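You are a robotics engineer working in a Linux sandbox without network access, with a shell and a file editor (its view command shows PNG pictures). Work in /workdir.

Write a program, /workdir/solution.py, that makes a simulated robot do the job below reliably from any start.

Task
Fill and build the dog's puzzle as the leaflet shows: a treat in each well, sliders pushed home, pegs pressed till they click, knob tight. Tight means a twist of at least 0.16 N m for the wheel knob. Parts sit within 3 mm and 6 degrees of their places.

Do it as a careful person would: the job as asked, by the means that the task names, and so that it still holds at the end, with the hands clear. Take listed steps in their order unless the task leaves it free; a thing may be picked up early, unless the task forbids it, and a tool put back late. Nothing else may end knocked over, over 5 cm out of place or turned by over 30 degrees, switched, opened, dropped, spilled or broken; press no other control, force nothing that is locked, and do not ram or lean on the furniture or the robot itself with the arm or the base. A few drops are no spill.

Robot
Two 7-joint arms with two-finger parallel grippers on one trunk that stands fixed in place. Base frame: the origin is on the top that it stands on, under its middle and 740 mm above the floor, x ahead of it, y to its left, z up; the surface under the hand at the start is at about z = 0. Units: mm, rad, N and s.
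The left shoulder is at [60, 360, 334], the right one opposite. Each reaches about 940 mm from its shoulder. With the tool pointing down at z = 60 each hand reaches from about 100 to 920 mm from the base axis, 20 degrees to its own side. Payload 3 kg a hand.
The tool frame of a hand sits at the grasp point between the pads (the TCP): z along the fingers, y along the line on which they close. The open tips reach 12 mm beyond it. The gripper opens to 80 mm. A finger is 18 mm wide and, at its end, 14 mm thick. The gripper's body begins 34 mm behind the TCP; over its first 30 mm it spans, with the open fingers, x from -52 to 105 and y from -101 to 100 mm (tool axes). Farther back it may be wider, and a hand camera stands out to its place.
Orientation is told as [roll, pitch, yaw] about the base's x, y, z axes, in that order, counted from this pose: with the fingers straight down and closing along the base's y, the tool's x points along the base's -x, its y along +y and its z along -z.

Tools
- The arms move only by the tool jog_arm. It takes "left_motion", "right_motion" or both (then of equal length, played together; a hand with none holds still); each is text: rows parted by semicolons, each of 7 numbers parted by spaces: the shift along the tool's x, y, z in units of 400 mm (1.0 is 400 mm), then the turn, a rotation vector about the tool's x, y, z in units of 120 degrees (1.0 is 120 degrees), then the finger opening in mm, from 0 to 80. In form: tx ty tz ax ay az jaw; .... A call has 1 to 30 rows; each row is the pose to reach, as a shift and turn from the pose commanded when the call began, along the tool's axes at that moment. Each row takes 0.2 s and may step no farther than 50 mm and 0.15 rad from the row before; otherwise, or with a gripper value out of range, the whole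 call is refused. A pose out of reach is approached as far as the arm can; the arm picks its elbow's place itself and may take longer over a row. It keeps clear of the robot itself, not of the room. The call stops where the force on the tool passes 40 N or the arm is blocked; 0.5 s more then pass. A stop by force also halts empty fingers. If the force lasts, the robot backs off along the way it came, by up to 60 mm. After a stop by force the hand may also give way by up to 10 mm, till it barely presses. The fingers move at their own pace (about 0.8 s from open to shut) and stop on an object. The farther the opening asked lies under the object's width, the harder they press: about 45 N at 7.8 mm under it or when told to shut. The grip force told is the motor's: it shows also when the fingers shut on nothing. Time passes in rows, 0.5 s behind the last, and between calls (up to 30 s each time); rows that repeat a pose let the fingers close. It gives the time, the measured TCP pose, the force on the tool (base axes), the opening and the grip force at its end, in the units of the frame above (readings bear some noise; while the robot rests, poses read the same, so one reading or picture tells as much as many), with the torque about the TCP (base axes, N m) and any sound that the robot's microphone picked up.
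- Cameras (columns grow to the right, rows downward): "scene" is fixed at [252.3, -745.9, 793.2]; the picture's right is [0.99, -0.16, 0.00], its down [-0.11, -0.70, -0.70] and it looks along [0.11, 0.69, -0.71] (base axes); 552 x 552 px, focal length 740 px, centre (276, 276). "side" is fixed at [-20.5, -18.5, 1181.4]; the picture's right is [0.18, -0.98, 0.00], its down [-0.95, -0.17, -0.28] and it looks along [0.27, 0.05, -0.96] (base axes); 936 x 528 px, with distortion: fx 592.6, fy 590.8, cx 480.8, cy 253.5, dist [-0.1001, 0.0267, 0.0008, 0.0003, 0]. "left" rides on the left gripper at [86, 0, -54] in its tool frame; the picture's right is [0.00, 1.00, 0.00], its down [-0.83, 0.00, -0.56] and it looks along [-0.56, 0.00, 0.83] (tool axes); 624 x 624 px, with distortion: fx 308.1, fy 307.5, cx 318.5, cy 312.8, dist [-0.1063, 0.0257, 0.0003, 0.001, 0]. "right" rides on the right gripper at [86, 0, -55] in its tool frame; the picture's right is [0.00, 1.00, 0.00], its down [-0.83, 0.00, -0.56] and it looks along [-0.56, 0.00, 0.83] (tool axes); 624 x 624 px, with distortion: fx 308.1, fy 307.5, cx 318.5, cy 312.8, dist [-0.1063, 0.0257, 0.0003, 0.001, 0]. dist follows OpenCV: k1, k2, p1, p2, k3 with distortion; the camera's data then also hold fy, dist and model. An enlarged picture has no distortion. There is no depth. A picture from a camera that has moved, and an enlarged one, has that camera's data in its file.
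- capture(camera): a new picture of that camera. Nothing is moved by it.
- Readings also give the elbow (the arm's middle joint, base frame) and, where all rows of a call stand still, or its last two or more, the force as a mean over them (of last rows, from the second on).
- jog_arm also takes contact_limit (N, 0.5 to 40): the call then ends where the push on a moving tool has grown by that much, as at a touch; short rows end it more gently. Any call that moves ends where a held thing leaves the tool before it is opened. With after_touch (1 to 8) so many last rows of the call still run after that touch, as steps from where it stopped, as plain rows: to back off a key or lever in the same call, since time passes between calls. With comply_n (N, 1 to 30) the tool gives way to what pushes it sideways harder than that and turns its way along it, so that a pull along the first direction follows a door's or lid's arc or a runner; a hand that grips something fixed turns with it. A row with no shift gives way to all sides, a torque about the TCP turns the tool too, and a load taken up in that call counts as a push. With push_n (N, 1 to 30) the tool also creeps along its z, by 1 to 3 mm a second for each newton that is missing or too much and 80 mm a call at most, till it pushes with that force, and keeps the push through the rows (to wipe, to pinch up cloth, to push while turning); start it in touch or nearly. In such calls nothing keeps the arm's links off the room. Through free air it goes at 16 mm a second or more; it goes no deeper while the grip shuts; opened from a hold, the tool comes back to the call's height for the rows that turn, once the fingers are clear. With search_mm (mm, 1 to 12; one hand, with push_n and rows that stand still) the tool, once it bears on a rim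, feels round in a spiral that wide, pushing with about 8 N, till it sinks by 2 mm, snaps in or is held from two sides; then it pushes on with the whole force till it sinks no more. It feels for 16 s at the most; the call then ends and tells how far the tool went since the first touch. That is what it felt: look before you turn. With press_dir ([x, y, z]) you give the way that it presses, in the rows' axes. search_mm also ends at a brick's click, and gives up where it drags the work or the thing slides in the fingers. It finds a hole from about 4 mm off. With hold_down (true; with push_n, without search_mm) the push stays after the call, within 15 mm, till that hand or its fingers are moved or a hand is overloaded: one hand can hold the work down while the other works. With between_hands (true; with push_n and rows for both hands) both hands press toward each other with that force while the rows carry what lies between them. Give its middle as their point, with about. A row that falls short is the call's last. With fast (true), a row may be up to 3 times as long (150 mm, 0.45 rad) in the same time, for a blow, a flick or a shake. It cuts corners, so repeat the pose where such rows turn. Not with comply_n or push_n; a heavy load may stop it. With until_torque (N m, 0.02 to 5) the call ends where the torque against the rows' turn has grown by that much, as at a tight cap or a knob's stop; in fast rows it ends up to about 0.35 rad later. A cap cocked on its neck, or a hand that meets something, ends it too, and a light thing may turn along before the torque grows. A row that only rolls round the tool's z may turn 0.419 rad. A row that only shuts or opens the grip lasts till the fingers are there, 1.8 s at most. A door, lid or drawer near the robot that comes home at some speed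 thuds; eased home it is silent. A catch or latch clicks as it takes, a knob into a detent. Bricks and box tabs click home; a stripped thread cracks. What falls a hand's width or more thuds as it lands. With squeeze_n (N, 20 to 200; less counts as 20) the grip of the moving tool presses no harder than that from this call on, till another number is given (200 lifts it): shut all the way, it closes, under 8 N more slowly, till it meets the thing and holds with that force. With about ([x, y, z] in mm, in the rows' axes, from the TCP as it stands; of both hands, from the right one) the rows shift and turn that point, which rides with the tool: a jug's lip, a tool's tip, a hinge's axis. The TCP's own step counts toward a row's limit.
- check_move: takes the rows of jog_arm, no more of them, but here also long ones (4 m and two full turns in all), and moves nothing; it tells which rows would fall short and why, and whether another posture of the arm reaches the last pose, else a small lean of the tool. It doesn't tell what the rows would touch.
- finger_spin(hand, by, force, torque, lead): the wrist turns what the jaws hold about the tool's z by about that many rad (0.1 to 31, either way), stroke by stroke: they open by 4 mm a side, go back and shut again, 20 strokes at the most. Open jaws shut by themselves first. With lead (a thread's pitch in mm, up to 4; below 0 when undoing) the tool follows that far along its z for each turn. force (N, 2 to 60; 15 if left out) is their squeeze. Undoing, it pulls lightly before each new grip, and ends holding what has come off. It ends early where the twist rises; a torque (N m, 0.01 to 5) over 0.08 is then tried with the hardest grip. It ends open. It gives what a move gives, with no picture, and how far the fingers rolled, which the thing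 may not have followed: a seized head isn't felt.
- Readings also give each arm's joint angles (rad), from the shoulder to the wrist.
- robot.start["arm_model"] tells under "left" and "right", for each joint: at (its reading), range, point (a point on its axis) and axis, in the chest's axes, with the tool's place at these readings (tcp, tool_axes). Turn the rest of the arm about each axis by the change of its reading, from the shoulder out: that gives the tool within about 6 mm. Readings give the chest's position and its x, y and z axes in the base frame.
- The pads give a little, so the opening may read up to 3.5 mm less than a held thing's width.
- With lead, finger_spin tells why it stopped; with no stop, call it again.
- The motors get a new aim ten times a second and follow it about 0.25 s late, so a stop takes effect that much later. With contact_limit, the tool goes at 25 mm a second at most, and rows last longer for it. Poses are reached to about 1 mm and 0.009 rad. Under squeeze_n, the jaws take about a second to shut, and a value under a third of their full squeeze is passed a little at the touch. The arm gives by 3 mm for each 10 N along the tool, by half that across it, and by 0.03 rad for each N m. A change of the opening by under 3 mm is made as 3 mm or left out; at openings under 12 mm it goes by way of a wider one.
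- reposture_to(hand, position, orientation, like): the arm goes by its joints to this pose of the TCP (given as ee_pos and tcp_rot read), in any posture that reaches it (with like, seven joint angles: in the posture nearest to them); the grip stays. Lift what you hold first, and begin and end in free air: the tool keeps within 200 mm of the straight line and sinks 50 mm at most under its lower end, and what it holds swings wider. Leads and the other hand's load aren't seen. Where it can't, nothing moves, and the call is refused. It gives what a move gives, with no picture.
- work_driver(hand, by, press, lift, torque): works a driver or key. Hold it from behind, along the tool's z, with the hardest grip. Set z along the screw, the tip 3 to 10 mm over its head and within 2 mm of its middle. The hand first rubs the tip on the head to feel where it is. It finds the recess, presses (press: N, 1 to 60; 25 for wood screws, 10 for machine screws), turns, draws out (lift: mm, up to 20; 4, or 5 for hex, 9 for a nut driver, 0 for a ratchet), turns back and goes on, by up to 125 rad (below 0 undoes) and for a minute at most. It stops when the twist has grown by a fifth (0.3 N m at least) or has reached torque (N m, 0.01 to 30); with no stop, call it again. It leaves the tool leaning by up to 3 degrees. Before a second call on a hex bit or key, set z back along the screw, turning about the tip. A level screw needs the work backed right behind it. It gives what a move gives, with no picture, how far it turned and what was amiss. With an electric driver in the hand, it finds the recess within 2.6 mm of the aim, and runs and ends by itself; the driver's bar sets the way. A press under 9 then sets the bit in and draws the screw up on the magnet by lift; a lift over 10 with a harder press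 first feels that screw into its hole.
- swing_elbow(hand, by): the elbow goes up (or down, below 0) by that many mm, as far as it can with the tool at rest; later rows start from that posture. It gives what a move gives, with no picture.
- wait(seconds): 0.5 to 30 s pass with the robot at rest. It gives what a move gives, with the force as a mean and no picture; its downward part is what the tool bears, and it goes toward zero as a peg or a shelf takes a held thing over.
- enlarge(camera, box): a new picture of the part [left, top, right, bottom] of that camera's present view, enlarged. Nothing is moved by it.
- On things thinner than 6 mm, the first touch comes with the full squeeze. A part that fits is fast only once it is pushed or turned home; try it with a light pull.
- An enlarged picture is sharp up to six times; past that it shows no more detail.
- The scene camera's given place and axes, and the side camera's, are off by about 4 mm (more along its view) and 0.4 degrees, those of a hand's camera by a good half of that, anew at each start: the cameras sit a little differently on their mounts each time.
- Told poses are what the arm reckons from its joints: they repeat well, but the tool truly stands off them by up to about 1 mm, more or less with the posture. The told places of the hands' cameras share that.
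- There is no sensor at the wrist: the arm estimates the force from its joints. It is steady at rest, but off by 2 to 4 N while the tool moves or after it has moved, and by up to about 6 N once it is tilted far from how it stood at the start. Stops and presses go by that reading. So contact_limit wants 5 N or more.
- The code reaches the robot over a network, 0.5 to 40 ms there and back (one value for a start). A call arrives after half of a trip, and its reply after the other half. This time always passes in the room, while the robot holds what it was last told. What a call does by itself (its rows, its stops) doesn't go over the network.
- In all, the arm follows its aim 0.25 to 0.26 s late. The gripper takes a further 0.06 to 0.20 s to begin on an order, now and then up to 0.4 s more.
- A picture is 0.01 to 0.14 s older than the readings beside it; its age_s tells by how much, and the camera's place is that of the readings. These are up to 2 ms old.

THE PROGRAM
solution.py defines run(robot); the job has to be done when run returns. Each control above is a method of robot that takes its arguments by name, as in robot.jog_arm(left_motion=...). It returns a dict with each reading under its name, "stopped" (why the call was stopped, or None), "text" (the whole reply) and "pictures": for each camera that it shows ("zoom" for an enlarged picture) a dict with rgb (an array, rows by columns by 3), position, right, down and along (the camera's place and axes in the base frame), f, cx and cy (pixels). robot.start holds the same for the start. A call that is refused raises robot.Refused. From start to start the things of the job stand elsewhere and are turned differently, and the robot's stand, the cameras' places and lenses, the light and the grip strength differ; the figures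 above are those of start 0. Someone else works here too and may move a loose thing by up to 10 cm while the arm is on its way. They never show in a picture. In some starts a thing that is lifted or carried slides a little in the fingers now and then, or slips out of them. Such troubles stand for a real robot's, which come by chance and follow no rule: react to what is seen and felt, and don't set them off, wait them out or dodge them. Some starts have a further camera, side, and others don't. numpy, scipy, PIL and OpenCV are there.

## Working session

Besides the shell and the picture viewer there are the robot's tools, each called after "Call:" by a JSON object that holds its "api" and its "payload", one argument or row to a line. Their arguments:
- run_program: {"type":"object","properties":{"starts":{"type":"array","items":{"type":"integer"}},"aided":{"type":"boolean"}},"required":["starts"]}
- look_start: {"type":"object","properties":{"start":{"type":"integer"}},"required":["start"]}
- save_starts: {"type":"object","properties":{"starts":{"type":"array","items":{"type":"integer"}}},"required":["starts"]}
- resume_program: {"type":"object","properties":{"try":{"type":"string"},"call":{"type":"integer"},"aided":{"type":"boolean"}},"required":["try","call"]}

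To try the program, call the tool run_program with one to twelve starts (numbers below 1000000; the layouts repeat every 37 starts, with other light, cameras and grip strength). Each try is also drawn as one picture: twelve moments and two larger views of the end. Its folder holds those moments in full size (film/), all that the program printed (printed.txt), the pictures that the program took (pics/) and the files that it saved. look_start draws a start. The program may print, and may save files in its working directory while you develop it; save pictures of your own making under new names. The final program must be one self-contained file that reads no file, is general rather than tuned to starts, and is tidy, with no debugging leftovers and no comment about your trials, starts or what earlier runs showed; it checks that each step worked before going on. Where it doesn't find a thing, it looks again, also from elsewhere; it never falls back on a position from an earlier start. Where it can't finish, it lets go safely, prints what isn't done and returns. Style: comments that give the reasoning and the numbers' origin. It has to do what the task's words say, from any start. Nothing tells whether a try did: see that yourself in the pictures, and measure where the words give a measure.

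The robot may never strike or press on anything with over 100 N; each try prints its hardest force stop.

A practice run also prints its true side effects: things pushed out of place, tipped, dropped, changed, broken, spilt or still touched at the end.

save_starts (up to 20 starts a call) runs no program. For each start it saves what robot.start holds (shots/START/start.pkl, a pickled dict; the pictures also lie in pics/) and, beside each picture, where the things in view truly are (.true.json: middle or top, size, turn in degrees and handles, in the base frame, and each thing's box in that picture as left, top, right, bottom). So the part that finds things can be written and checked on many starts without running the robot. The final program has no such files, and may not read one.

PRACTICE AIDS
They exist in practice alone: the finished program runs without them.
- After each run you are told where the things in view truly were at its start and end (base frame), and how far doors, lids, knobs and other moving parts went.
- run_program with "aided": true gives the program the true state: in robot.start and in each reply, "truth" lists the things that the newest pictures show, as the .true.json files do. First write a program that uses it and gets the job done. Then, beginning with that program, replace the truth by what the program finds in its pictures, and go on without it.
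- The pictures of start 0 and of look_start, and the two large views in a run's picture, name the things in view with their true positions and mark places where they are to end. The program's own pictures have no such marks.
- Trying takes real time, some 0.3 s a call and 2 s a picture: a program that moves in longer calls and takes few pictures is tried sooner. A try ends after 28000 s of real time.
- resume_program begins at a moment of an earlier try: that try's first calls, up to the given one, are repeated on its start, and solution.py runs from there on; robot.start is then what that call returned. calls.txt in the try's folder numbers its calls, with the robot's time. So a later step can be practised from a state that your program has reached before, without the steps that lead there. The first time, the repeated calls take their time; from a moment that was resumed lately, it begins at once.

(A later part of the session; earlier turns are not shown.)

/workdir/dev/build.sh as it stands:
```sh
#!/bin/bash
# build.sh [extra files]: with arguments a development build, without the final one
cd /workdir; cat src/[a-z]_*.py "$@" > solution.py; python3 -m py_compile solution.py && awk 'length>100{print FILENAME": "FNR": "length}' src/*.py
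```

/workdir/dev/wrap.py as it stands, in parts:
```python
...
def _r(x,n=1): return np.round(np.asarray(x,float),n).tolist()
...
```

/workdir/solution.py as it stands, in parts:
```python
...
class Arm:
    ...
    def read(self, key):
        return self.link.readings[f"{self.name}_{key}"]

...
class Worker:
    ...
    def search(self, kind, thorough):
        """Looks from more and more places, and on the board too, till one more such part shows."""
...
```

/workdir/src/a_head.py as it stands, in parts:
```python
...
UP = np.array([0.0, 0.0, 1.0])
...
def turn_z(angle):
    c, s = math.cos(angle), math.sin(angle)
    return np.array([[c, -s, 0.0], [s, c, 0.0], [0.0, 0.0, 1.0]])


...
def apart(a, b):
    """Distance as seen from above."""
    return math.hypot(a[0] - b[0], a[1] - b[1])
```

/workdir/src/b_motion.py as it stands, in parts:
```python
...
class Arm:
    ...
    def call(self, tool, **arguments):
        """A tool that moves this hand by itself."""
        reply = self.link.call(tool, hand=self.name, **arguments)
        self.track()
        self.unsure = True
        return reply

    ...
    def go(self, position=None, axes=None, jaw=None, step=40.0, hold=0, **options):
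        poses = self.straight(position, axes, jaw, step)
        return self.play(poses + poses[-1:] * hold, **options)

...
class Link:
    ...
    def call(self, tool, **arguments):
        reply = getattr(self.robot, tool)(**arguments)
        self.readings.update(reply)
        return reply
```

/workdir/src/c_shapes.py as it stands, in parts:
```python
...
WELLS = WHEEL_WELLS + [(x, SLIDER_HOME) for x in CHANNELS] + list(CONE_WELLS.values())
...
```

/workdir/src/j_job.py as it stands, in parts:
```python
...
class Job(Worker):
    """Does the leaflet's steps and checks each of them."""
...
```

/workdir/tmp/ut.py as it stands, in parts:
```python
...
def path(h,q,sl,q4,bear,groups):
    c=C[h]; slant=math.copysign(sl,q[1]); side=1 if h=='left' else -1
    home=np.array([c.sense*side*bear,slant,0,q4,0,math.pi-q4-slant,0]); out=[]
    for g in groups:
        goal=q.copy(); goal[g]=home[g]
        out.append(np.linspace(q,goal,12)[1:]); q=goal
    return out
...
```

```bash
cd /workdir && grep -n -E "^(TREAT|KNOB|PEG|SLIDER|COLLAR|CONE|WHEEL)[A-Z_]* =" -A2 solution.py | head -50; grep -n -i "well" src/c_shapes.py | head; sed -n '/^def leaflet_places/,/^PLACES/p' solution.py
cat > tmp/short.py <<'E'
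import re,glob,sys,numpy as np
for key in sys.argv[1:]:
  out=[]
  for d in sorted(glob.glob('runs/*_start*')):
    if not re.match('03[4589]|04[248]',d[5:]): continue
    L=open(d+'/log.txt').read().split('\n'); step=''; low=None
    for l in L:
        m=re.search(r'==== (.*) attempt',l)
        if m: step=m[1]
        m=re.search(r'^\[ *([\d.]+)\]   lower \w+ err \[([-\d.]+), ([-\d.]+), ([-\d.]+)\] F \[([-\d.]+), ([-\d.]+), ([-\d.]+)',l)
        if m: low=list(map(float,m.groups()))
        m=re.search(r'^\[ *([\d.]+)\].*search_mm.*first touch: \[([-\d.]+), ([-\d.]+), ([-\d.]+)',l)
        if m and key in step:
            g=list(map(float,m.groups())); out.append((low[3],low[6],g[3],round(float(np.hypot(g[1],g[2])),1),round(g[0]-low[0])))
  print(key,'(short, Fz, sank, sideways, s)'); print(' '.join(str(o).replace(' ','') for o in sorted(out)))
E
python3 tmp/short.py knob peg slider collar cone
```

```text
488:CONE_WELLS = {"red": (-54.0, -64.0), "yellow": (0.0, -64.0), "blue": (54.0, -64.0)}
489:WHEEL_WELLS = [(0.0, 71.0), (-26.8, 24.5), (26.8, 24.5)]
490-CHANNELS = (-118.0, 118.0)  # x of the sliders' channels, which run along the board's y
491-SLIDER_HOME, PEG_HOLE = 62.0, -8.0  # y in a channel
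--
512:TREAT = Shape([(9, 0), (11, 2), (11, 13), (9, 15)], [circle(0, 0, 15, 5)])
513:TREAT_TOP = WELL_FLOOR + TREAT.height  # in its well
514:WHEEL = Shape([(51, 0), (51, 5.4), (15, 5.4), (15, 20.7), (14, 21.9)],
515-              [circle(0, 0, 21.9, 5.2)], window=circle(0, WINDOW, 5, 12.1))
516:COLLAR = Shape([(11, 0), (12, 1), (12, 8), (11, 9)], [circle(0, 0, 9, 5.4)])
517:KNOB = Shape([(15.3, 0), (16.8, 2.2), (16.8, 15.8), (15.3, 18)])
518:KNOB_DOME = 4.0  # on top of that; it shows no edges
519:KNOB_PITCH = 1.25
520:SLIDER = Shape([(octagon(20, 22, 3.4), 0), (octagon(20, 22, 3.4), 5.4), (oblong(7, 13, 3), 5.4),
521-                (oblong(7, 13, 3), 24.6), (oblong(5.8, 11.8, 1.8), 26.3)])
522:PEG = Shape([(3.5, 0), (5, 2.2), (5, 12), (9, 12), (9, 29), (7, 32)])
523:CONE = Shape([(13.5, 0), (13.5, 7), (19, 7), (19, 10.6), (10.9, 25), (10.9, 38), (8, 41)])
524-PAD = Shape([(oblong(110, 55, 1), 0), (oblong(110, 55, 1), 8.5)])
525-RACK = Shape([(oblong(60, 14, 1), 0), (oblong(60, 14, 1), 20)])
--
2200:KNOB_TORQUE = 0.25  # N m: the 0.16 asked for, and half as much again for the reading's error
2201:KNOB_RUN = 2 * math.pi * 8 / KNOB_PITCH  # rad, from the thread's start down to the collar
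2202:KNOB_SPIN = 7.5  # rad a call: three strokes of the wrist
2203-HANDLE = 13.0  # from a slider's middle to the end of its handle
2204-
101:WELL_FLOOR = 8.5
104:CONE_WELLS = {"red": (-54.0, -64.0), "yellow": (0.0, -64.0), "blue": (54.0, -64.0)}
105:WHEEL_WELLS = [(0.0, 71.0), (-26.8, 24.5), (26.8, 24.5)]
108:WELLS = WHEEL_WELLS + [(x, SLIDER_HOME) for x in CHANNELS] + list(CONE_WELLS.values())
113:    marks = [circle(x, y, BOARD_TOP - 0.8, 15) for x, y in WELLS]
114:    for x, y in CONE_WELLS.values():
129:TREAT_TOP = WELL_FLOOR + TREAT.height  # in its well
def leaflet_places():
    """In the leaflet's order. The wheel's window lies over the far well, along the board's y."""
    def place(name, kind, home, rim, entry=None):
        return Place(name, KINDS[kind], home, entry or home, rim)

    lips, sides = 41.0, list(zip(("first", "second"), CHANNELS))
    stack = BOARD_TOP + np.cumsum([0, WHEEL.height, COLLAR.height])
    return [
        *(place(f"treat {number}", "treat", (*well, WELL_FLOOR), lips)
          for number, well in enumerate(WELLS, 1)),
        place("wheel", "wheel", (*POST, stack[0]), POST_TOP),
        place("collar", "collar", (*POST, stack[1]), POST_TOP),
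        place("knob", "knob", (*POST, stack[2]), POST_TOP, (*POST, 70.5)),  # the thread's start
        # A slider drops in where the channel has no lips, short of the peg's hole.
        *(place(f"{side} slider", "slider", (x, SLIDER_HOME, BOARD_TOP), lips, (x, -45, BOARD_TOP))
          for side, x in sides),
        # A peg's 12 mm shank goes in freely but for the last 5.6 mm.
        *(place(f"{side} peg", "peg", (x, PEG_HOLE, BOARD_TOP - 12), lips,
                (x, PEG_HOLE, BOARD_TOP - 6)) for side, x in sides),
        *(place(f"{colour} cone", f"{colour} cone", (*well, BOARD_TOP - 7), BOARD_TOP)
          for colour, well in CONE_WELLS.items()),
    ]


PLACES = leaflet_places()
knob (short, Fz, sank, sideways, s)
(-1.4,-3.4,0.0,0.1,5) (-1.1,-0.5,-0.9,8.6,16) (-1.1,-0.1,-0.2,3.9,8) (-1.0,-0.4,-0.2,0.4,6) (-1.0,2.1,-0.1,4.3,17) (-0.8,1.2,-0.1,0.1,6) (-0.7,-2.1,-0.3,0.3,5) (-0.5,-3.4,-0.6,6.0,15) (-0.3,-0.8,-0.1,0.5,5) (-0.3,0.2,-0.6,5.0,13) (-0.3,0.9,-0.1,2.1,4) (-0.2,-0.3,0.0,1.2,5) (-0.2,0.4,-0.9,2.5,8) (-0.1,-0.5,-0.2,2.2,5) (-0.1,0.8,0.0,0.1,6) (-0.1,2.0,-0.6,4.8,17) (-0.1,2.5,0.0,0.0,6) (0.0,0.4,-1.2,7.5,17) (0.0,1.0,-0.1,0.0,5) (0.2,-0.7,0.0,0.1,6) (0.2,-0.3,-0.1,0.1,4) (0.2,1.0,0.0,0.0,5) (0.5,0.2,0.0,1.1,4) (0.6,0.0,-0.5,3.6,17) (0.6,0.4,-0.8,4.2,17) (0.8,1.3,-2.4,0.0,5) (0.8,4.0,-0.4,6.9,17) (1.0,0.4,-2.6,1.4,6) (1.0,2.2,-2.5,0.9,5) (1.0,6.4,-2.6,0.6,5) (1.1,2.1,-2.4,0.9,4) (1.2,1.2,-2.5,1.5,5) (1.2,2.3,-2.6,1.4,6) (1.2,3.5,-2.6,0.3,5) (1.3,1.4,-2.5,1.5,5) (1.4,3.3,-2.7,1.1,6) (1.4,4.2,-2.3,0.4,4) (1.5,1.4,-2.4,1.4,6) (1.6,1.8,-2.6,1.7,6) (1.6,3.6,-2.6,1.2,5) (1.6,3.7,-2.4,0.0,6) (1.7,1.1,-2.6,1.2,6) (1.7,7.0,-2.5,0.3,5) (1.9,3.8,-3.6,1.7,8) (2.1,-0.2,-5.0,7.7,10) (2.1,0.7,-2.8,1.1,5) (2.1,6.0,-2.8,1.0,5) (2.5,0.2,-2.7,1.0,6)
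peg (short, Fz, sank, sideways, s)
(1.5,5.4,-6.0,1.8,17) (1.5,5.9,-3.5,1.2,10) (1.5,6.1,-3.9,2.0,6) (1.5,6.1,-3.0,1.1,6) (1.5,6.6,-3.9,1.4,10) (1.5,7.0,-3.3,1.7,6) (1.6,1.3,-2.6,1.1,6) (1.6,3.2,-2.8,0.5,7) (1.7,-5.4,-1.5,4.4,17) (1.7,1.8,-3.7,1.6,10) (1.7,2.0,-3.4,1.9,8) (1.7,3.8,-3.9,2.1,10) (1.7,4.2,-3.9,0.8,7) (1.7,5.6,-4.0,2.2,9) (1.7,6.1,-3.1,1.2,7) (1.7,8.2,-3.7,0.6,6) (1.7,11.0,-2.9,1.5,10) (1.8,1.5,-2.5,0.5,6) (1.8,2.1,-2.8,2.2,8) (1.8,4.5,-4.2,2.8,11) (1.8,5.4,-4.0,0.9,7) (1.8,5.5,-3.1,0.8,6) (1.8,5.9,-4.5,2.8,8) (1.8,6.4,-3.8,0.9,8) (1.8,7.2,-3.9,0.8,8) (1.8,8.4,-3.2,0.7,6) (1.9,-2.0,-3.9,1.6,11) (1.9,-0.1,-2.9,0.9,6) (1.9,2.3,-3.5,0.8,8) (1.9,5.7,-2.9,0.2,5) (1.9,6.2,-3.2,0.7,7) (2.0,0.9,-3.6,2.1,9) (2.0,1.9,-2.1,0.9,7) (2.0,3.9,-3.7,1.0,6) (2.0,6.4,-3.4,0.4,6) (2.0,7.0,-4.7,2.1,17) (2.0,7.0,-3.8,3.0,7) (2.1,4.3,-3.1,0.4,7) (2.1,6.3,-3.6,2.3,7) (2.1,9.3,-3.8,1.2,9) (2.2,-0.5,-2.3,0.9,5) (2.2,2.5,-3.1,1.3,9) (2.2,3.3,-3.1,0.8,8) (2.2,6.7,-3.2,1.0,6) (2.2,9.2,-3.3,1.7,8) (2.3,1.6,-2.9,1.3,7) (2.3,2.8,-3.8,0.8,8) (2.5,5.7,-4.7,1.4,10) (2.6,1.6,-3.4,1.1,9) (2.9,1.6,-3.4,0.9,6) (3.0,-1.0,-3.3,0.6,7) (3.6,-1.8,-3.7,0.7,6) (4.5,2.5,-4.6,2.8,10) (4.7,0.6,-4.1,1.1,9) (4.9,0.0,-3.4,0.4,5) (5.0,1.6,-5.6,1.0,3) (5.1,1.3,-5.4,1.3,12)
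slider (short, Fz, sank, sideways, s)
(1.9,0.5,0.0,0.6,5) (2.0,3.1,0.0,0.3,6) (2.1,0.2,-2.4,4.3,17) (2.3,1.6,-0.1,1.4,6) (2.4,1.1,0.1,1.1,5) (3.5,1.4,-0.2,3.4,7) (4.0,-0.7,-5.1,0.5,17) (4.2,1.8,-6.0,1.4,9) (4.7,0.7,0.0,3.0,8) (4.9,1.9,-0.2,7.9,10) (5.4,0.5,-5.4,3.3,4) (5.6,0.1,-3.8,2.6,8) (6.0,0.6,-6.1,1.9,4) (6.1,1.2,-0.1,7.5,16) (6.2,-0.2,-5.9,1.7,3) (6.3,0.6,-6.7,1.4,3) (6.3,1.9,-6.6,0.7,3) (6.4,0.5,-6.8,0.0,2) (6.5,0.0,-7.0,1.3,2) (6.5,0.9,-6.8,1.7,3) (6.5,1.5,-6.7,0.7,3) (6.6,-2.1,-6.7,2.1,5) (6.6,0.7,-7.1,1.4,4) (6.8,-1.0,-6.7,1.6,3) (6.8,-0.5,-6.7,1.8,4) (6.8,0.1,-7.2,1.0,3) (6.9,-0.7,-0.2,4.5,8) (6.9,0.8,-0.4,5.3,17) (7.0,-0.2,-6.8,1.7,5) (7.0,0.0,-6.7,2.4,5) (7.0,1.7,-6.8,0.4,3) (7.2,-0.8,-6.7,2.2,3) (7.2,1.1,-6.9,1.9,5) (7.3,2.7,-6.8,2.8,5) (7.4,0.9,-6.6,1.4,4) (7.5,0.4,-6.8,2.4,4) (7.5,0.6,-7.0,1.9,4) (7.5,0.9,-0.4,7.6,10) (7.5,1.1,-7.4,2.2,5) (7.5,2.7,-7.1,2.3,4) (7.7,-0.5,-1.9,0.8,6) (7.8,0.6,-7.0,1.8,3) (7.8,1.1,-4.1,2.2,9) (8.9,1.5,-7.3,2.3,4) (9.9,2.6,-5.8,6.4,17) (10.6,2.3,-4.9,2.6,5) (13.1,0.5,-6.9,2.7,12)
collar (short, Fz, sank, sideways, s)
(18.8,1.4,-0.2,2.5,8) (19.3,-2.0,0.0,1.8,6) (19.3,1.7,-19.2,1.1,4) (19.7,-0.4,0.0,1.5,7) (19.8,0.8,-19.7,0.9,4) (20.1,0.5,-19.7,1.5,4) (20.2,0.7,-19.7,0.5,5)
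cone (short, Fz, sank, sideways, s)
(3.6,0.8,0.2,3.3,17) (3.7,-0.2,0.4,1.6,5) (4.0,0.3,0.2,3.1,17) (4.5,-0.8,0.1,1.9,18)
```

```bash
cd /workdir && cat > dev/t_lag.py <<'E'
def OFFS(tag,hand):
    T=hand.link.call('capture',camera='side')['truth']
    B=[t for t in T if t['name']=='puzzle board'][0]; R=turn_z(math.radians(B['yaw'])); out=[]
    for t in T:
        if 'treat' in t['name'] and t['centre'][2]>12:
            q=R.T@(np.array(t['centre'])-B['centre'])
            out+=[q[:2]-w for w in WELLS if apart(q,w)<8]
    print(tag,B['centre'][:2],B['yaw'],len(out),'mean',_r(np.mean(out,0)),'max',_r(np.linalg.norm(out,axis=1).max()),[t['centre'] for t in T if 'knob' in t['name']],'tcp',hand.position,hand.force)
def MAIN(robot):
    job=Job(robot); hand=job.hands[1]; hand.jaw=0.0
    OFFS('before',hand)
    r=hand.go(hold=1, push_n=8, search_mm=3.5, press_dir=(hand.aim_axes.T @ -UP).tolist())
    OFFS('after',hand)
E
dev/build.sh dev/wrap.py dev/t_lag.py | tail -1
```

```text
(no output)
```

Call:
{"api": "resume_program", "payload": {
  "try": "047_start1008",
  "call": 279,
  "aided": true
}}

```text
start 1008: the program ran to its end; ended at 297 s after 3 calls; force stops 0; side effects: puzzle knob is still touched; picture: runs/049_start1008/film.png
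truly, at the start (base frame, mm): puzzle board middle [326.0, 163.0, 37.0], turned 179.0 degrees; round dog treat middle [281.0, 431.0, 16.0], turned -79.0 degrees; round dog treat middle [405.0, 619.0, 8.0], turned 10.0 degrees; round dog treat middle [393.0, 501.0, 8.0], turned -24.0 degrees; round dog treat middle [425.0, 705.0, 8.0], turned 89.0 degrees; round dog treat middle [561.0, 399.0, 8.0], turned 117.0 degrees; round dog treat middle [546.0, 286.0, 8.0], turned -52.0 degrees; round dog treat middle [595.0, 140.0, 8.0], turned 172.0 degrees; round dog treat middle [362.0, 387.0, 11.0], turned 176.0 degrees; window wheel middle [463.0, 415.0, 11.0], turned -93.0 degrees; wheel collar middle [555.0, 636.0, 5.0], turned 129.0 degrees; puzzle slider middle [382.0, -109.0, 14.0], turned 164.0 degrees; puzzle slider middle [172.0, -220.0, 14.0], turned 122.0 degrees; red cone middle [272.0, -136.0, 21.0], turned -176.0 degrees; yellow cone middle [232.0, -52.0, 21.0], turned -51.0 degrees; blue cone middle [320.0, -230.0, 21.0], turned 39.0 degrees
truly, at the end (base frame, mm): puzzle board middle [323.0, 160.0, 37.0], turned 179.0 degrees; round dog treat middle [326.0, 224.0, 16.0], turned -81.0 degrees; round dog treat middle [321.0, 90.0, 16.0], turned -67.0 degrees; round dog treat middle [350.0, 135.0, 16.0], turned 18.0 degrees; round dog treat middle [203.0, 102.0, 16.0], turned 107.0 degrees; round dog treat middle [379.0, 223.0, 16.0], turned 103.0 degrees; round dog treat middle [439.0, 97.0, 16.0], turned -72.0 degrees; round dog treat middle [296.0, 135.0, 16.0], turned 168.0 degrees; round dog treat middle [272.0, 226.0, 16.0], turned -103.0 degrees; window wheel middle [323.0, 120.0, 42.0], turned 179.0 degrees; wheel collar middle [322.0, 120.0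, 58.0], turned 53.0 degrees; puzzle slider middle [382.0, -109.0, 14.0], turned 164.0 degrees; puzzle slider middle [172.0, -220.0, 14.0], turned 122.0 degrees; red cone middle [272.0, -136.0, 21.0], turned -176.0 degrees; yellow cone middle [232.0, -52.0, 21.0], turned -51.0 degrees; blue cone middle [320.0, -230.0, 21.0], turned 39.0 degrees
before [326.0, 163.0] 179.0 8 mean [0.4, 0.1] max 1.4 [] tcp [325.3 122.7  88.7] [0.9 0.3 1.1]
after [323.0, 160.0] 179.0 8 mean [-0.4, -0.5] max 2.2 [] tcp [322.8 120.8  86.9] [-11.3  -7.6  10.2]
 t 296.5
```

```bash
cd /workdir && cat > tmp/sl.py <<'E'
import re,glob,sys,numpy as np,math
for d in sorted(glob.glob('runs/*_start*')):
    if not re.match(sys.argv[1],d[5:]): continue
    L=open(d+'/log.txt').read().split('\n'); step=''; low=None
    for i,l in enumerate(L):
        m=re.search(r'==== (.*) attempt (\d+)',l)
        if m: step=m[1]; att=m[2]
        if 'slider' not in step: continue
        if '  approach' in l: ap=re.search(r'approach (\w+) .* yaw (-?\d+) lean (-?\d+)',l).groups()
        if '   board' in l: b=re.search(r'board \[.*?\] \[([-\d.]+), ([-\d.]+)\] ([-\d.]+).*\[\(\[([-\d.]+), ([-\d.]+), [-\d.]+\], ([-\d.]+)',l)
        if '   load' in l: ld=re.search(r'base \[([-\d.]+), ([-\d.]+), ([-\d.]+)\] yaw ([-\d.]+) tilt (\d+).*\[\(\[([-\d.]+), ([-\d.]+), ([-\d.]+)\], ([-\d.]+), ([-\d.]+)',l); fresh=True
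        m=re.search(r'^\[ *([\d.]+)\]   lower \w+ err \[([-\d.]+), ([-\d.]+), ([-\d.]+)\]',l)
        if m and ld and b and fresh:
            fresh=False
            s=[re.search(r'first touch: \[([-\d.]+), ([-\d.]+), ([-\d.]+)',x) for x in L[i:i+3]]; s=[x for x in s if x]
            B=list(map(float,b.groups())); D=list(map(float,ld.groups())); a=math.radians(B[2]); X=np.array([math.cos(a),math.sin(a)])
            yerr=((D[8]-D[3])-(B[5]-B[2])+90)%180-90
            xerr=(np.array(D[5:7])-D[:2]-(np.array(B[3:5])-B[:2]))@X
            rel=round((int(ap[1])-B[2]+90)%180-90)
            w=np.array(list(map(float,s[0].groups()))) if s else None
            print(d[5:].replace('_start','/'),att,ap[0][0],'rel',rel,'lean',ap[2],'short',m[4],'yawerr %.1f xerr %.1f'%(yerr,xerr),'tilt',D[4],D[9],'' if w is None else 'went x%.1f y%.1f z%.1f'%(w[:2]@X,w[:2]@[-X[1],X[0]],w[2]))
E
sed -i "s/step=''; low=None/step=''; ld=b=None; fresh=False/" tmp/sl.py; python3 tmp/sl.py '03[4589]|04[248]' > tmp/sl.txt; wc -l tmp/sl.txt; echo FAIL; awk '/went/ && ($NF ~ /z-?[0-2]\./)' tmp/sl.txt; echo OK; awk '/went/ && ($NF !~ /z-?[0-2]\./)' tmp/sl.txt | head -22; echo DIRECT; grep -v went tmp/sl.txt | head -14
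```

```text
114 tmp/sl.txt
FAIL
035/383 0 l rel 90 lean 15 short 2.4 yawerr 0.2 xerr 0.0 tilt 8.0 0.0 went x-1.1 y-0.1 z0.1
035/383 1 l rel 90 lean 7 short 2.1 yawerr 0.2 xerr -1.1 tilt 0.0 8.0 went x-4.2 y0.9 z-2.4
035/391 0 l rel 90 lean 15 short 1.9 yawerr 0.1 xerr 0.1 tilt 0.0 0.0 went x-0.6 y0.0 z0.0
038/396 0 l rel 0 lean 15 short 7.7 yawerr 0.1 xerr 1.7 tilt 6.0 0.0 went x-0.8 y-0.1 z-1.9
038/396 2 l rel 0 lean 18 short 7.5 yawerr 0.0 xerr 0.6 tilt 2.0 4.0 went x-3.3 y-6.8 z-0.4
038/398 0 l rel -90 lean -0 short 6.9 yawerr -0.5 xerr -1.0 tilt 4.0 0.0 went x-5.3 y-0.5 z-0.4
038/398 1 l rel -89 lean 4 short 4.9 yawerr 0.3 xerr -0.1 tilt 1.0 3.0 went x-1.1 y-7.8 z-0.2
038/398 2 l rel -90 lean 3 short 4.7 yawerr 0.1 xerr -0.3 tilt 0.0 1.0 went x-0.3 y-3.0 z0.0
038/401 0 r rel -90 lean 15 short 2.3 yawerr -0.3 xerr -0.1 tilt 7.0 0.0 went x-0.0 y1.4 z-0.1
038/401 1 r rel 90 lean 8 short 2.0 yawerr 0.3 xerr -0.7 tilt 0.0 6.0 went x0.3 y-0.0 z0.0
039/406 0 l rel 0 lean 30 short 3.5 yawerr -0.1 xerr 0.4 tilt 1.0 0.0 went x-0.1 y3.4 z-0.2
044/800 0 l rel -90 lean -0 short 6.9 yawerr 0.2 xerr -0.3 tilt 0.0 0.0 went x-0.9 y4.4 z-0.2
044/806 0 l rel 0 lean -15 short 6.1 yawerr -0.0 xerr -0.4 tilt 0.0 0.0 went x-5.4 y-5.3 z-0.1
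OK
034/382 0 l rel 0 lean -15 short 5.4 yawerr 0.2 xerr -2.4 tilt 3.0 1.0 went x2.5 y-2.2 z-5.4
034/393 0 l rel 90 lean -0 short 7.2 yawerr -0.3 xerr -0.4 tilt 2.0 0.0 went x-1.6 y-1.0 z-6.9
035/384 0 r rel 90 lean 42 short 6.8 yawerr -0.8 xerr 1.2 tilt 0.0 0.0 went x-1.1 y-1.4 z-6.7
035/385 0 l rel 0 lean -0 short 6.5 yawerr -0.0 xerr -0.8 tilt 0.0 0.0 went x0.9 y-1.4 z-6.8
035/385 0 l rel 0 lean -0 short 6.5 yawerr 0.2 xerr -1.2 tilt 0.0 0.0 went x1.2 y-0.6 z-7.0
035/386 0 l rel -1 lean -15 short 6.2 yawerr 0.3 xerr 0.7 tilt 2.0 0.0 went x-0.2 y1.7 z-5.9
035/388 0 r rel 0 lean -0 short 7.5 yawerr 0.2 xerr -0.8 tilt 0.0 0.0 went x2.0 y-1.2 z-6.8
035/388 0 l rel 0 lean -0 short 6.3 yawerr 0.0 xerr -0.9 tilt 0.0 0.0 went x1.0 y-1.0 z-6.7
038/395 0 r rel 89 lean -0 short 7.5 yawerr 0.8 xerr -0.0 tilt 3.0 0.0 went x-1.6 y-1.5 z-7.4
038/396 1 l rel 0 lean 21 short 7.8 yawerr 0.1 xerr -0.2 tilt 3.0 7.0 went x-0.4 y-2.2 z-4.1
038/397 0 l rel -90 lean 15 short 6.8 yawerr -0.1 xerr 0.5 tilt 0.0 0.0 went x-1.0 y-1.2 z-6.7
038/398 0 l rel 0 lean -0 short 6.5 yawerr -0.1 xerr -0.9 tilt 0.0 0.0 went x0.6 y-0.4 z-6.7
038/400 0 r rel -90 lean -0 short 7.5 yawerr 0.2 xerr -1.3 tilt 2.0 0.0 went x2.0 y1.0 z-7.1
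038/403 0 r rel 0 lean 45 short 10.6 yawerr 0.1 xerr 1.2 tilt 1.0 4.0 went x-2.3 y1.0 z-4.9
038/403 1 r rel 0 lean 47 short 9.9 yawerr 0.0 xerr 0.6 tilt 0.0 3.0 went x-5.0 y3.9 z-5.8
038/403 3 r rel 0 lean -0 short 7.8 yawerr 0.2 xerr 0.7 tilt 0.0 0.0 went x-0.8 y1.6 z-7.0
038/403 0 r rel 0 lean 47 short 4.2 yawerr 0.1 xerr 0.0 tilt 3.0 3.0 went x1.0 y1.0 z-6.0
039/370 0 l rel 0 lean -0 short 7.4 yawerr 0.1 xerr 0.4 tilt 0.0 1.0 went x-1.3 y-0.4 z-6.6
039/375 0 r rel 0 lean -0 short 6.4 yawerr 0.0 xerr -0.7 tilt 0.0 0.0 went x0.0 y0.0 z-6.8
039/376 0 l rel 90 lean -0 short 7.5 yawerr 0.0 xerr 0.7 tilt 1.0 0.0 went x-0.9 y1.7 z-7.0
042/379 0 r rel 0 lean 50 short 7.0 yawerr 1.1 xerr -0.3 tilt 0.0 1.0 went x1.4 y1.0 z-6.8
042/762 0 r rel 0 lean -0 short 7.3 yawerr -0.0 xerr 1.4 tilt 0.0 0.0 went x-1.7 y-2.2 z-6.8
DIRECT
034/381 0 l rel 90 lean -15 short 0.2 yawerr -0.4 xerr -0.3 tilt 0.0 0.0 
034/381 0 r rel 72 lean 50 short 0.2 yawerr 1.0 xerr -0.9 tilt 0.0 0.0 
034/381 0 l rel 90 lean -0 short 0.7 yawerr 0.1 xerr 0.1 tilt 0.0 1.0 
034/382 0 r rel 90 lean -15 short 0.3 yawerr 0.8 xerr 0.5 tilt 0.0 1.0 
034/393 0 r rel 0 lean -0 short 1.1 yawerr -0.1 xerr 0.3 tilt 0.0 0.0 
034/405 0 r rel 90 lean -0 short 0.3 yawerr -0.2 xerr -0.4 tilt 2.0 0.0 
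034/405 0 r rel 0 lean -0 short 0.2 yawerr -0.5 xerr 0.0 tilt 0.0 0.0 
035/383 0 r rel -90 lean 30 short 0.6 yawerr -0.2 xerr 0.6 tilt 4.0 0.0 
035/384 0 r rel 0 lean 42 short -0.2 yawerr -0.0 xerr 0.7 tilt 3.0 0.0 
035/386 0 l rel 0 lean 30 short 0.4 yawerr 0.2 xerr 0.1 tilt 0.0 0.0 
035/389 0 r rel -1 lean -0 short 0.4 yawerr -0.8 xerr 0.8 tilt 0.0 0.0 
035/389 0 r rel 89 lean -0 short 0.3 yawerr 0.3 xerr 0.5 tilt 2.0 0.0 
035/391 0 r rel 90 lean 30 short 0.3 yawerr 0.3 xerr 1.3 tilt 8.0 0.0 
035/392 0 r rel 90 lean -0 short -0.0 yawerr 0.0 xerr -1.2 tilt 0.0 0.0 
```

```bash
cd /workdir && cat > tmp/tilt.py <<'E'
import re,glob,sys,numpy as np,math,collections,ast
R=collections.defaultdict(list); N=collections.Counter(); missed=collections.defaultdict(list)
for d in sorted(glob.glob('runs/*_start*')):
    if not re.match(sys.argv[1],d[5:]): continue
    kind=None
    for l in open(d+'/log.txt'):
        m=re.search(r'  grip (.*?) gap',l)
        if m: kind=m[1].split()[-1]
        m=re.search(r'load v\d+ .*? change (\[.*?\]) (\[.*?\]) score (\[.*?\]) base .* tilt (\d+) .*\[\(\[.*?\], [-\d.]+, ([-\d.]+)',l)
        if not m: continue
        sh,rot,sc=(ast.literal_eval(x) for x in m.groups()[:3]); est,true=float(m[4]),float(m[5]); N[kind]+=1
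        r=np.linalg.norm(rot)
        if r>2.5: R[kind].append((round(max(sc[2:])-max(sc[:2]),2),round(max(sc[:2]),2),round(r),int(est),int(true),round(float(np.linalg.norm(sh)))))
        elif abs(est-true)>4: missed[kind].append((int(est),int(true)))
for k in N:
    print(k,N[k],'accepted',len(R[k]),'(gain,base,rot,est,true,shift)'); print('  ',' '.join(str(x).replace(' ','') for x in sorted(R[k])[:70])); print('   off without change',missed[k][:30])
E
python3 tmp/tilt.py '03[4589]|04[248]'
```

```text
treat 405 accepted 0 (gain,base,rot,est,true,shift)
   
   off without change []
wheel 51 accepted 0 (gain,base,rot,est,true,shift)
   
   off without change []
collar 48 accepted 0 (gain,base,rot,est,true,shift)
   
   off without change []
slider 118 accepted 21 (gain,base,rot,est,true,shift)
   (0.02,0.64,8,8,0,3) (0.03,0.6,3,3,0,4) (0.04,0.75,3,3,0,1) (0.05,0.68,7,7,0,0) (0.05,0.74,4,4,3,6) (0.06,0.61,4,4,0,1) (0.06,0.66,4,4,0,3) (0.06,0.68,4,3,0,1) (0.06,0.75,6,6,0,1) (0.07,0.69,7,6,0,8) (0.07,0.73,3,3,0,0) (0.07,0.76,3,3,7,1) (0.08,0.66,7,7,2,2) (0.08,0.69,8,8,0,1) (0.08,0.75,3,3,0,2) (0.09,0.68,5,5,3,10) (0.09,0.77,4,5,0,1) (0.11,0.7,5,5,0,1) (0.11,0.71,4,4,1,4) (0.11,0.71,6,6,0,4) (0.2,0.59,8,14,4,5)
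   off without change [(0, 8), (0, 6), (60, 50)]
cone 151 accepted 1 (gain,base,rot,est,true,shift)
   (0.22,0.68,4,4,3,2)
   off without change []
```

```bash
cd /workdir && python3 - <<'E'
import re,glob,ast,numpy as np,collections
R=collections.defaultdict(list); N=collections.Counter(); S=collections.defaultdict(list)
for d in sorted(glob.glob('runs/*_start*')):
    if not re.match('03[4589]|04[248]',d[5:]): continue
    kind=None; fresh=False
    for l in open(d+'/log.txt'):
        m=re.search(r'  grip (.*?) gap',l)
        if m: kind=m[1].split()[-1]
        m=re.search(r'load v\d+ .*? change (\[.*?\]) (\[.*?\]) score (\[.*?\]) base .* tilt (\d+) dir -?\d+ (.*)',l)
        if m and kind in('peg','knob'):
            sh,rot,sc=(ast.literal_eval(x) for x in m.groups()[:3]); N[kind]+=1; r=np.linalg.norm(rot); fresh=int(m[4])<30
            if r>2.5: R[kind].append((round(max(sc[2:])-max(sc[:2]),2),round(max(sc[:2]),2),round(r),int(m[4]),m[5][-8:]))
        m=re.search(r'lower \w+ err \[[-\d.]+, [-\d.]+, ([-\d.]+)\]',l)
        if m and fresh: S[kind].append(float(m[1])); fresh=False
for k in N: print(k,N[k],sorted(R[k]))
print(np.histogram(S['peg'],[-3,0,0.5,1,1.25,1.5,1.75,2,2.5,3,4,9]))
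E
python3 - <<'E'
import glob,os
P=sorted(glob.glob('/workdir/runs/047_start1006/pics/*.png'),key=lambda p:int(os.path.basename(p).split('_')[0]))
print(' '.join(os.path.basename(p)[:-4] for p in P if 'zoom' not in p and 400<int(os.path.basename(p).split('_')[0])<530))
E
```

```text
knob 56 []
peg 189 [(0.03, 0.91, 3, 3, '[]'), (0.07, 0.83, 3, 3, '[]'), (0.09, 0.81, 5, 5, '[]'), (0.1, 0.42, 17, 98, '[]'), (0.17, 0.77, 4, 94, '[]'), (0.17, 0.77, 6, 5, '[]'), (0.2, 0.68, 4, 86, '[]'), (0.27, 0.66, 9, 9, '[]')]
(array([ 1,  6, 10,  7, 14, 18, 14, 16,  3,  2,  5]), array([-3.  ,  0.  ,  0.5 ,  1.  ,  1.25,  1.5 ,  1.75,  2.  ,  2.5 ,
        3.  ,  4.  ,  9.  ]))
402_right 406_right 413_right 417_right 425_right 431_right 435_right 445_right 451_right 454_right 456_right 460_right 468_right 474_right 478_right 487_right 495_right 500_right 506_right 512_left 521_left 527_left
```

```bash
cd /workdir && cat > tmp/strip.py <<'E'
import cv2,glob,numpy as np,os,sys
ims=[]
for n in sys.argv[2:]:
    f=glob.glob(f'runs/{sys.argv[1]}/pics/{int(n):03d}_*.png')[0]
    im=cv2.resize(cv2.imread(f),(380,380),interpolation=cv2.INTER_AREA); cv2.putText(im,os.path.basename(f),(8,24),0,0.7,(255,255,255),2); ims.append(im)
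while len(ims)%4: ims.append(0*ims[0])
cv2.imwrite('tmp/m.png',np.vstack([np.hstack(ims[i:i+4]) for i in range(0,len(ims),4)]))
E
python3 tmp/strip.py 047_start1006 425 431 435 445 451 454 456 460 468 474 478 487
```

```text
(no output)
```

View /workdir/tmp/m.png

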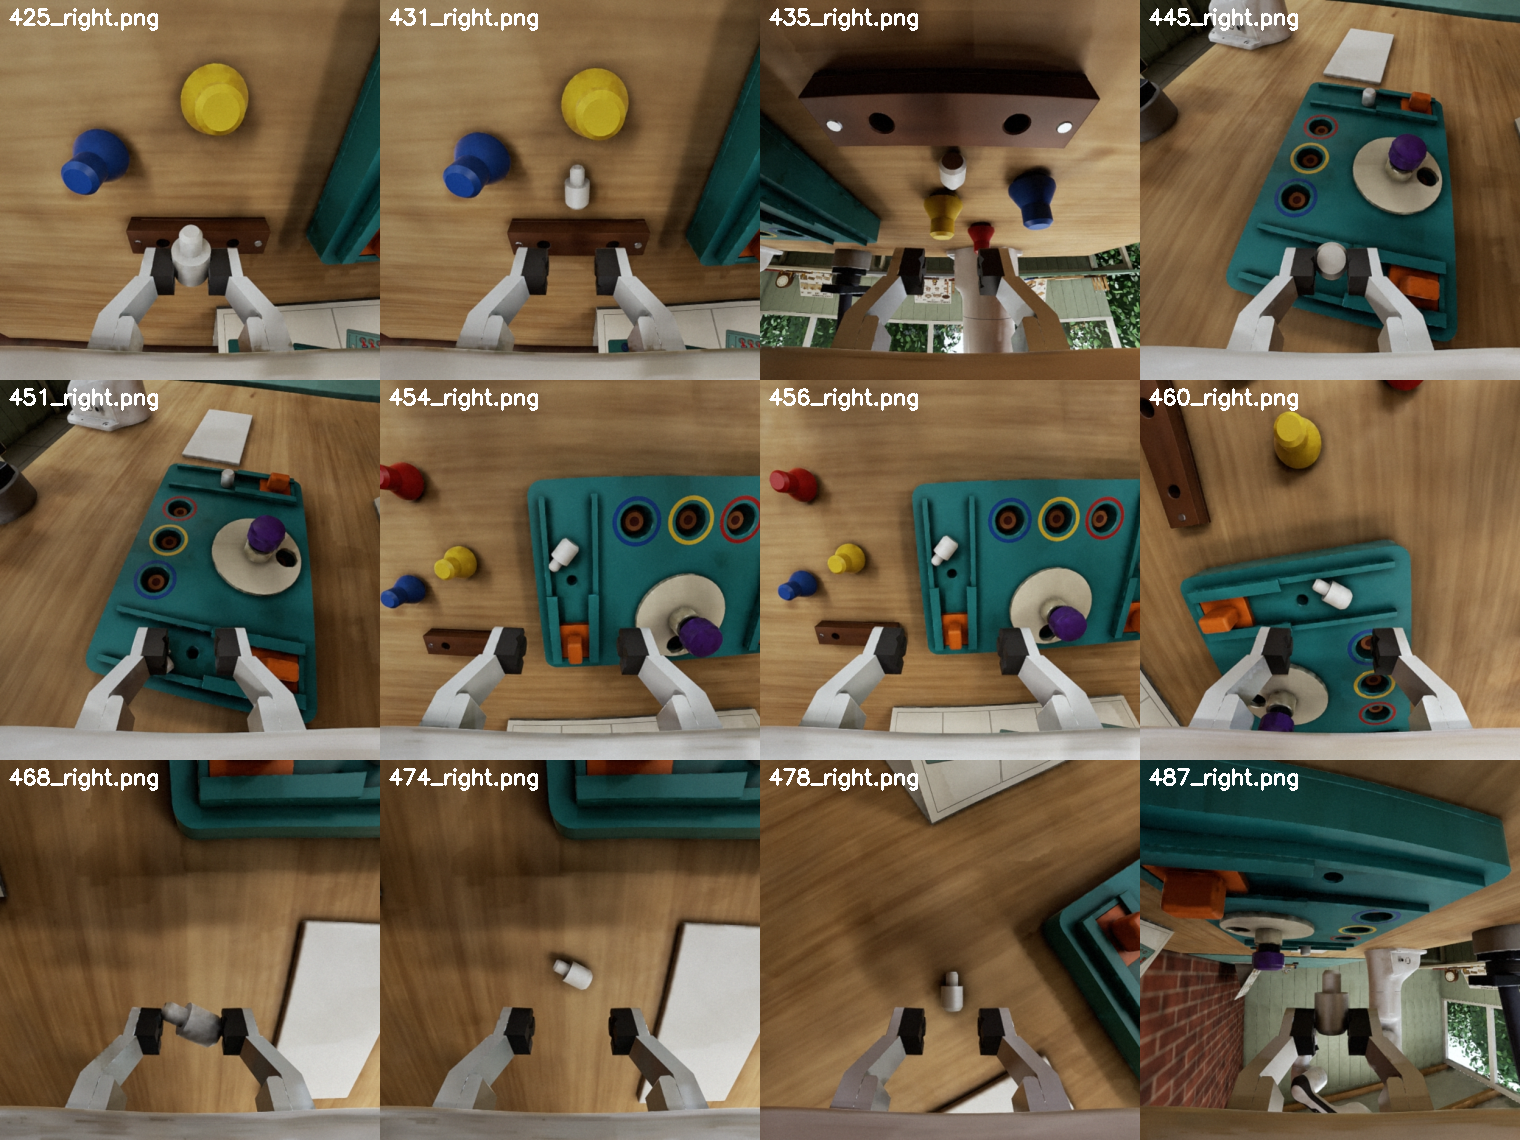

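```bash
cd /workdir && sed -n '/^MARGINS/,/def stopovers/p' src/h_plan.py
```

```text
MARGINS = (2, 4, 8, 15)  # sideways room round the hand; things are located to about 1 mm
MARGIN_COSTS = np.array([1.5, 0.6, 0.2, 0.0])[:, None]


class Relief:
    """The height of whatever stands at each millimetre of the table, widened by each margin."""

    def __init__(self, bodies):
        heights = np.zeros([int(count * CELL) for count in MAP.shape[:2]], np.uint8)
        for body in sorted(bodies, key=lambda body: body[:, 2].max()):
            outline = cv2.convexHull(np.rint(body[:, 1::-1] - CORNER[::-1]).astype(np.int32))
            cv2.fillConvexPoly(heights, outline, min(math.ceil(body[:, 2].max() - 0.1), 255))
        self.maps = []
        for growth in np.diff([0, *MARGINS]):
            disc = cv2.getStructuringElement(cv2.MORPH_ELLIPSE, (2 * int(growth) + 1,) * 2)
            heights = cv2.dilate(heights, disc)
            self.maps.append(heights)

    def lowest(self, positions, axes, points):
        """For each margin and tool pose, the TCP height at which these points would touch."""
        offsets = np.einsum("nij,mj->inm", axes, points, optimize=True)
        rows, columns = (np.clip(offsets[k] + positions[:, k, None] - CORNER[k] + 0.5, 0, size - 1)
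                         .astype(np.int32) for k, size in enumerate(self.maps[0].shape))
        return np.array([(heights[rows, columns] - offsets[2]).max(1) for heights in self.maps])

    def hides(self, places, eyes):
        """For each place, whether something tall stands between it and its eye."""
        sights = np.linspace(places, eyes, 9)[2:].reshape(-1, 3)
        heights = self.lowest(sights, np.zeros((len(sights), 3, 3)), np.zeros((1, 3)))[1]
        return (heights > sights[:, 2]).reshape(-1, len(places)).any(0)


@dataclass
class Stance:
    """A hand's pose at the work. It comes down to it from a height, where it has a first look."""
    hand: Hand
    tool: Pose
    hover: float
    width: float
    joints: np.ndarray
    cost: float
    slanting: bool = False  # whether it comes in along its fingers, and not straight down
    onward: tuple = ()  # poses that the hand has to reach from there

    @property
    def way_out(self):
        """The hand's shift for each millimetre that it rises."""
        return self.tool.axes[:, 2] / self.tool.axes[2, 2] if self.slanting else UP

    def at(self, height):
        return self.tool.middle + (height - self.tool.middle[2]) * self.way_out

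    @property
    def above(self):
        return Pose(self.at(self.hover), self.tool.axes)

    @property
    def cramp(self):
        """A charge for work on the post with the elbow near its limit of 3.04 rad.

        There the arm keeps shifting its posture, and the tool strays and drags the board along.
        """
        return np.interp(self.joints[3], (2.6, 2.85), (0, 4))

    @property
    def effort(self):
        """A small charge for the time to get there, which also keeps a plan from wavering."""
        turned = abs(self.joints[6] - self.hand.joints[6])
        return 0.5 if self.hand.parked else 0.1 * turned + 0.15 * (not self.is_near())

    def is_near(self):
        """Whether the hand is above it already, within 15 mm and 0.15 rad."""
        return (apart(self.hand.position, self.above.middle) < 15
                and abs(self.hand.position[2] - self.hover) < 30
                and angle_between(self.hand.axes, self.tool.axes) < 0.15)


def handiest(stances):
    return min(stances, key=lambda stance: stance.cost + stance.effort, default=None)


@dataclass
class Goal:
    """Where a thing is to be let go."""
    foot: np.ndarray
    yaw: float = None  # None for any
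    tilt: float = 0.0
    heading: float = None  # of the axis of a thing that lies; None for any
    slack: float = 0.5  # how much higher it may be let go
    slop: float = 0.0  # how far askew (rad) it may be let go
    give: float = 0.06  # how much more, should it have turned in the fingers
    leans: tuple = (-0.9, 1.1)
    either_end: bool = False  # whether it may also stand on its head
    screwed: bool = False  # whether the wrist has to turn it there


@dataclass
class Plan:
    """How a thing is taken, for its goal or for a stopover."""
    cost: float
    grip: Stance
    stop: Goal = None
    square: bool = True  # whether the pads meet it squarely, at a width that is known


APPROACH, RELEASE = 10.0, 7.0  # how much wider than the thing the fingers stand open
YAWS = np.radians(np.arange(0, 360, 15))
# Past these leans the camera or the box on the gripper's back would touch the table first.
GRIP_LEANS = np.radians([0, 15, 30, 42, 50, 55, -15, -28])


class Planner:
    """Weighs the ways to move one thing: with room, little lean and joints off their limits."""

    def __init__(self, scene, hands, refused, without):
        self.scene, self.hands, self.refused = scene, hands, refused
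        self.bodies = scene.bodies(without)
        self.relief = Relief(self.bodies)

    def lowest(self, positions, axes, fingers):
        """For each margin and tool pose, the lowest TCP height that leaves the hand clear."""
        return np.maximum(
            self.relief.lowest(positions, axes, fingers) + 1.4,
            self.relief.lowest(positions, axes, HAND_BODY) + 2 + np.array(MARGINS)[:, None] / 4)

    def stances(self, hand, positions, axes, width, opening, slack, load=None, slanting=False):
        """Stances for the tool poses that work, each raised by up to its slack; else None."""
        positions, axes = np.array(positions, float), np.array(axes)
        ways = axes[:, :, 2] / axes[:, 2:, 2] if slanting else UP + 0 * positions
        lowest = np.max([self.lowest(positions + up * ways, axes, finger_points(width, opening))
                         - up for up in (range(0, 61, 6) if slanting else [0])], 0)
        rises = np.maximum(0, lowest - positions[:, 2])
        costs = np.where(rises <= slack, MARGIN_COSTS + 0.1 * rises, np.inf)
        positions[:, 2] += np.take_along_axis(rises, costs.argmin(0)[None], 0)[0]
        # From 60 mm up the work lies in the middle of the picture, clear of the fingers.
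        hovers = np.maximum(positions[:, 2] + 60, np.minimum(lowest[2], 120) + 15)
        if load:
            hanging = self.relief.lowest(positions, axes, np.vstack(load.bodies())[::4])
            hovers = np.maximum(hovers, hanging[-1] + 15)
        above = positions + (hovers - positions[:, 2])[:, None] * ways
        costs += 2 * self.relief.hides(positions, above + axes @ hand.seat)
        found = [None] * len(positions)
        chosen = np.flatnonzero(np.isfinite(costs.min(0)))
        if len(chosen):
            joints, margins = hand.chain.solve(np.vstack([positions[chosen], above[chosen]]),
                                               np.tile(axes[chosen], (2, 1, 1)))
            strains = hand.chain.strain(joints).reshape(2, -1).max(0)
            margins = margins.reshape(2, -1).min(0)
            for k, posture, margin, strain in zip(chosen, joints, margins, strains):
                tool = Pose(positions[k], axes[k])
                if margin > 0.06 and not self.was_refused(hand, tool, slanting):
                    cost = (costs[:, k].min() + abs(yaw_and_lean(axes[k])[1])
                            + 4 * max(0, 0.3 - margin) + 1.5 * strain)
                    found[k] = Stance(hand, tool, hovers[k], width, posture, cost, slanting)
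        return found

    def was_refused(self, hand, tool, slanting):
        """Like stances share a refusal. Slanting ones are the last resort, so each gets a try."""
        distance, angle = (3, 0.1) if slanting else (25, 0.3)
        return any(old.hand is hand and old.slanting == slanting
                   and apart(old.tool.middle, tool.middle) < distance
                   and np.trace(old.tool.axes.T @ tool.axes) > 1 + 2 * math.cos(angle)
                   for old in self.refused)

    def grips(self, thing):
        """All ways to grip a thing square to its axis, the best first."""
        kind, pose = thing.kind, thing.pose
        axis, height = pose.axes[:, 2], kind.grip
        if len(kind.widths) > 1:
            lines = [([heading(line)], width) for line, width in zip(pose.axes.T, kind.widths)
                     if abs(line[2]) < 0.1]
        else:
            upright = abs(axis[2]) > 0.99
            lines = [(YAWS[:12] if upright else [heading(np.cross(UP, axis))], kind.widths[0])]
        if axis[2] < -0.9:  # on its head
            axis, height = -axis, min(height, 14)
        contact = pose.middle + (height - kind.shape.height / 2) * axis
        found = []
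        for headings, width in lines:
            axes = np.array([attitude(line + quarter, lean) for line in headings
                             for quarter in (-math.pi / 2, math.pi / 2) for lean in GRIP_LEANS])
            # The pads bear 6 mm from their tips. Where a corner would reach farther towards
            # the thing's foot, onto a disc or a shoulder, the grip moves up by as much.
            reach = -6 * axes[:, :, 2] @ axis + 9 * abs(axes[:, :, 0] @ axis)
            positions = contact - 6 * axes[:, :, 2] + np.maximum(0, reach - 6)[:, None] * axis
            tips = positions[:, 2] + 12 * axes[:, 2, 2] - 9 * abs(axes[:, 2, 0])
            slack = np.maximum(0, contact[2] - 3 - tips)
            for hand in self.hands:
                found += filter(None, self.stances(hand, positions, axes, width, width + APPROACH,
                                                   slack))
        for stance in found:
            stance.cost += stance.effort
        return sorted(found, key=lambda stance: stance.cost)

    def puts(self, hand, load, width, goal, eased=False):
        """All ways to let go of a load at the goal. The hand's lean sets the load's tilt.

        Grips are chosen by the strict terms, so the eased ones leave room for how they turn out.
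        """
        axis = load.pose.axes[:, 2]
        slant = math.atan2(-axis[0], -axis[2])  # from upright, with the fingers straight down
        give, leans = goal.give * eased, np.array(goal.leans) * (1 + 0.1 * eased)
        tilts = (0, math.pi) if goal.either_end else (goal.tilt, -goal.tilt)
        ways = {(wrap(tilt - slant), np.clip(wrap(tilt - slant) + askew, *leans))
                for tilt in tilts for askew in (0, -give, give)}
        found = []
        for wanted, lean in sorted(ways):
            if abs(wanted - lean) > goal.slop + give + 1e-6:
                continue
            yaws = YAWS
            if goal.yaw is not None:
                own = heading(attitude(0, lean) @ load.pose.axes[:, 0])
                yaws = goal.yaw - own + np.arange(0, 6.2, load.kind.period)
            elif goal.heading is not None:
                yaws = [goal.heading - heading(attitude(0, lean) @ axis)]
            axes = [attitude(yaw, lean) for yaw in yaws]
            positions = [load.kind.resting(goal.foot, tool @ load.pose.axes, goal.foot[2]).middle
                         - tool @ load.pose.middle for tool in axes]
            for stance in filter(None, self.stances(hand, positions, axes, width, width + RELEASE,
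                                                    goal.slack + eased, load)):
                stance.cost += 3 * abs(wanted - lean) + goal.screwed * stance.cramp
                found.append(stance)
        return found

    def pairs(self, thing, grips, goal, every=False):
        """Grips and puts that go together, as (cost, grip, put, load), the best first."""
        found, known, bound = [], {}, math.inf
        for grip in grips:
            if grip.cost > bound and not every:
                break
            load = Thing(thing.kind, thing.pose.seen_from(grip.tool))
            key = (grip.hand.name, *load.pose.middle.round(), *load.pose.axes[:, 2].round(2),
                   *(load.pose.axes[:, 0].round(2) if thing.kind.period else ()))
            if key not in known:
                known[key] = self.puts(grip.hand, load, grip.width, goal)
            for put in known[key]:
                roll = abs(put.joints[6] - grip.joints[6])
                found.append((grip.cost + put.cost + 0.05 * roll, grip, put, load))
                bound = min(bound, found[-1][0])
        return sorted(found, key=lambda pair: pair[0])

    def spots(self, kind, near):
        """Free places on the table to put a thing down between two grips, the best first."""
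        heights = self.relief.maps[0][::int(CELL), ::int(CELL)]
        room, headroom = (CELL * ndimage.distance_transform_edt(free) for free in
                          ((heights == 0) & (self.scene.table > 0), heights < 45))
        room -= kind.shape.radius
        costs = np.linalg.norm(MAP - near * [1, 1, 0], axis=2) - 5 * np.minimum(room, 80)
        costs -= 5 * np.minimum(headroom, 130)  # the gripper's body has to fit, any way round
        for hand in self.hands:  # both hands should reach it, fingers down
            radius = np.linalg.norm((MAP - hand.chain.shoulder)[..., :2], axis=2)
            costs += 3 * np.maximum(0, abs(radius - 550) - 190)
        costs += 3 * np.maximum(0, 250 - MAP[..., 0])  # nearer in, the mast cramps the arms
        costs[(room < 25) | (MAP[..., 0] < 150)] = np.inf
        for _ in range(12):
            if np.isinf(costs.min()):
                return
            place = MAP[np.unravel_index(costs.argmin(), costs.shape)]
            yield place
            costs[np.linalg.norm(MAP - place, axis=2) < 70] = np.inf

    def stopovers(self, kind, tilt, near):
```

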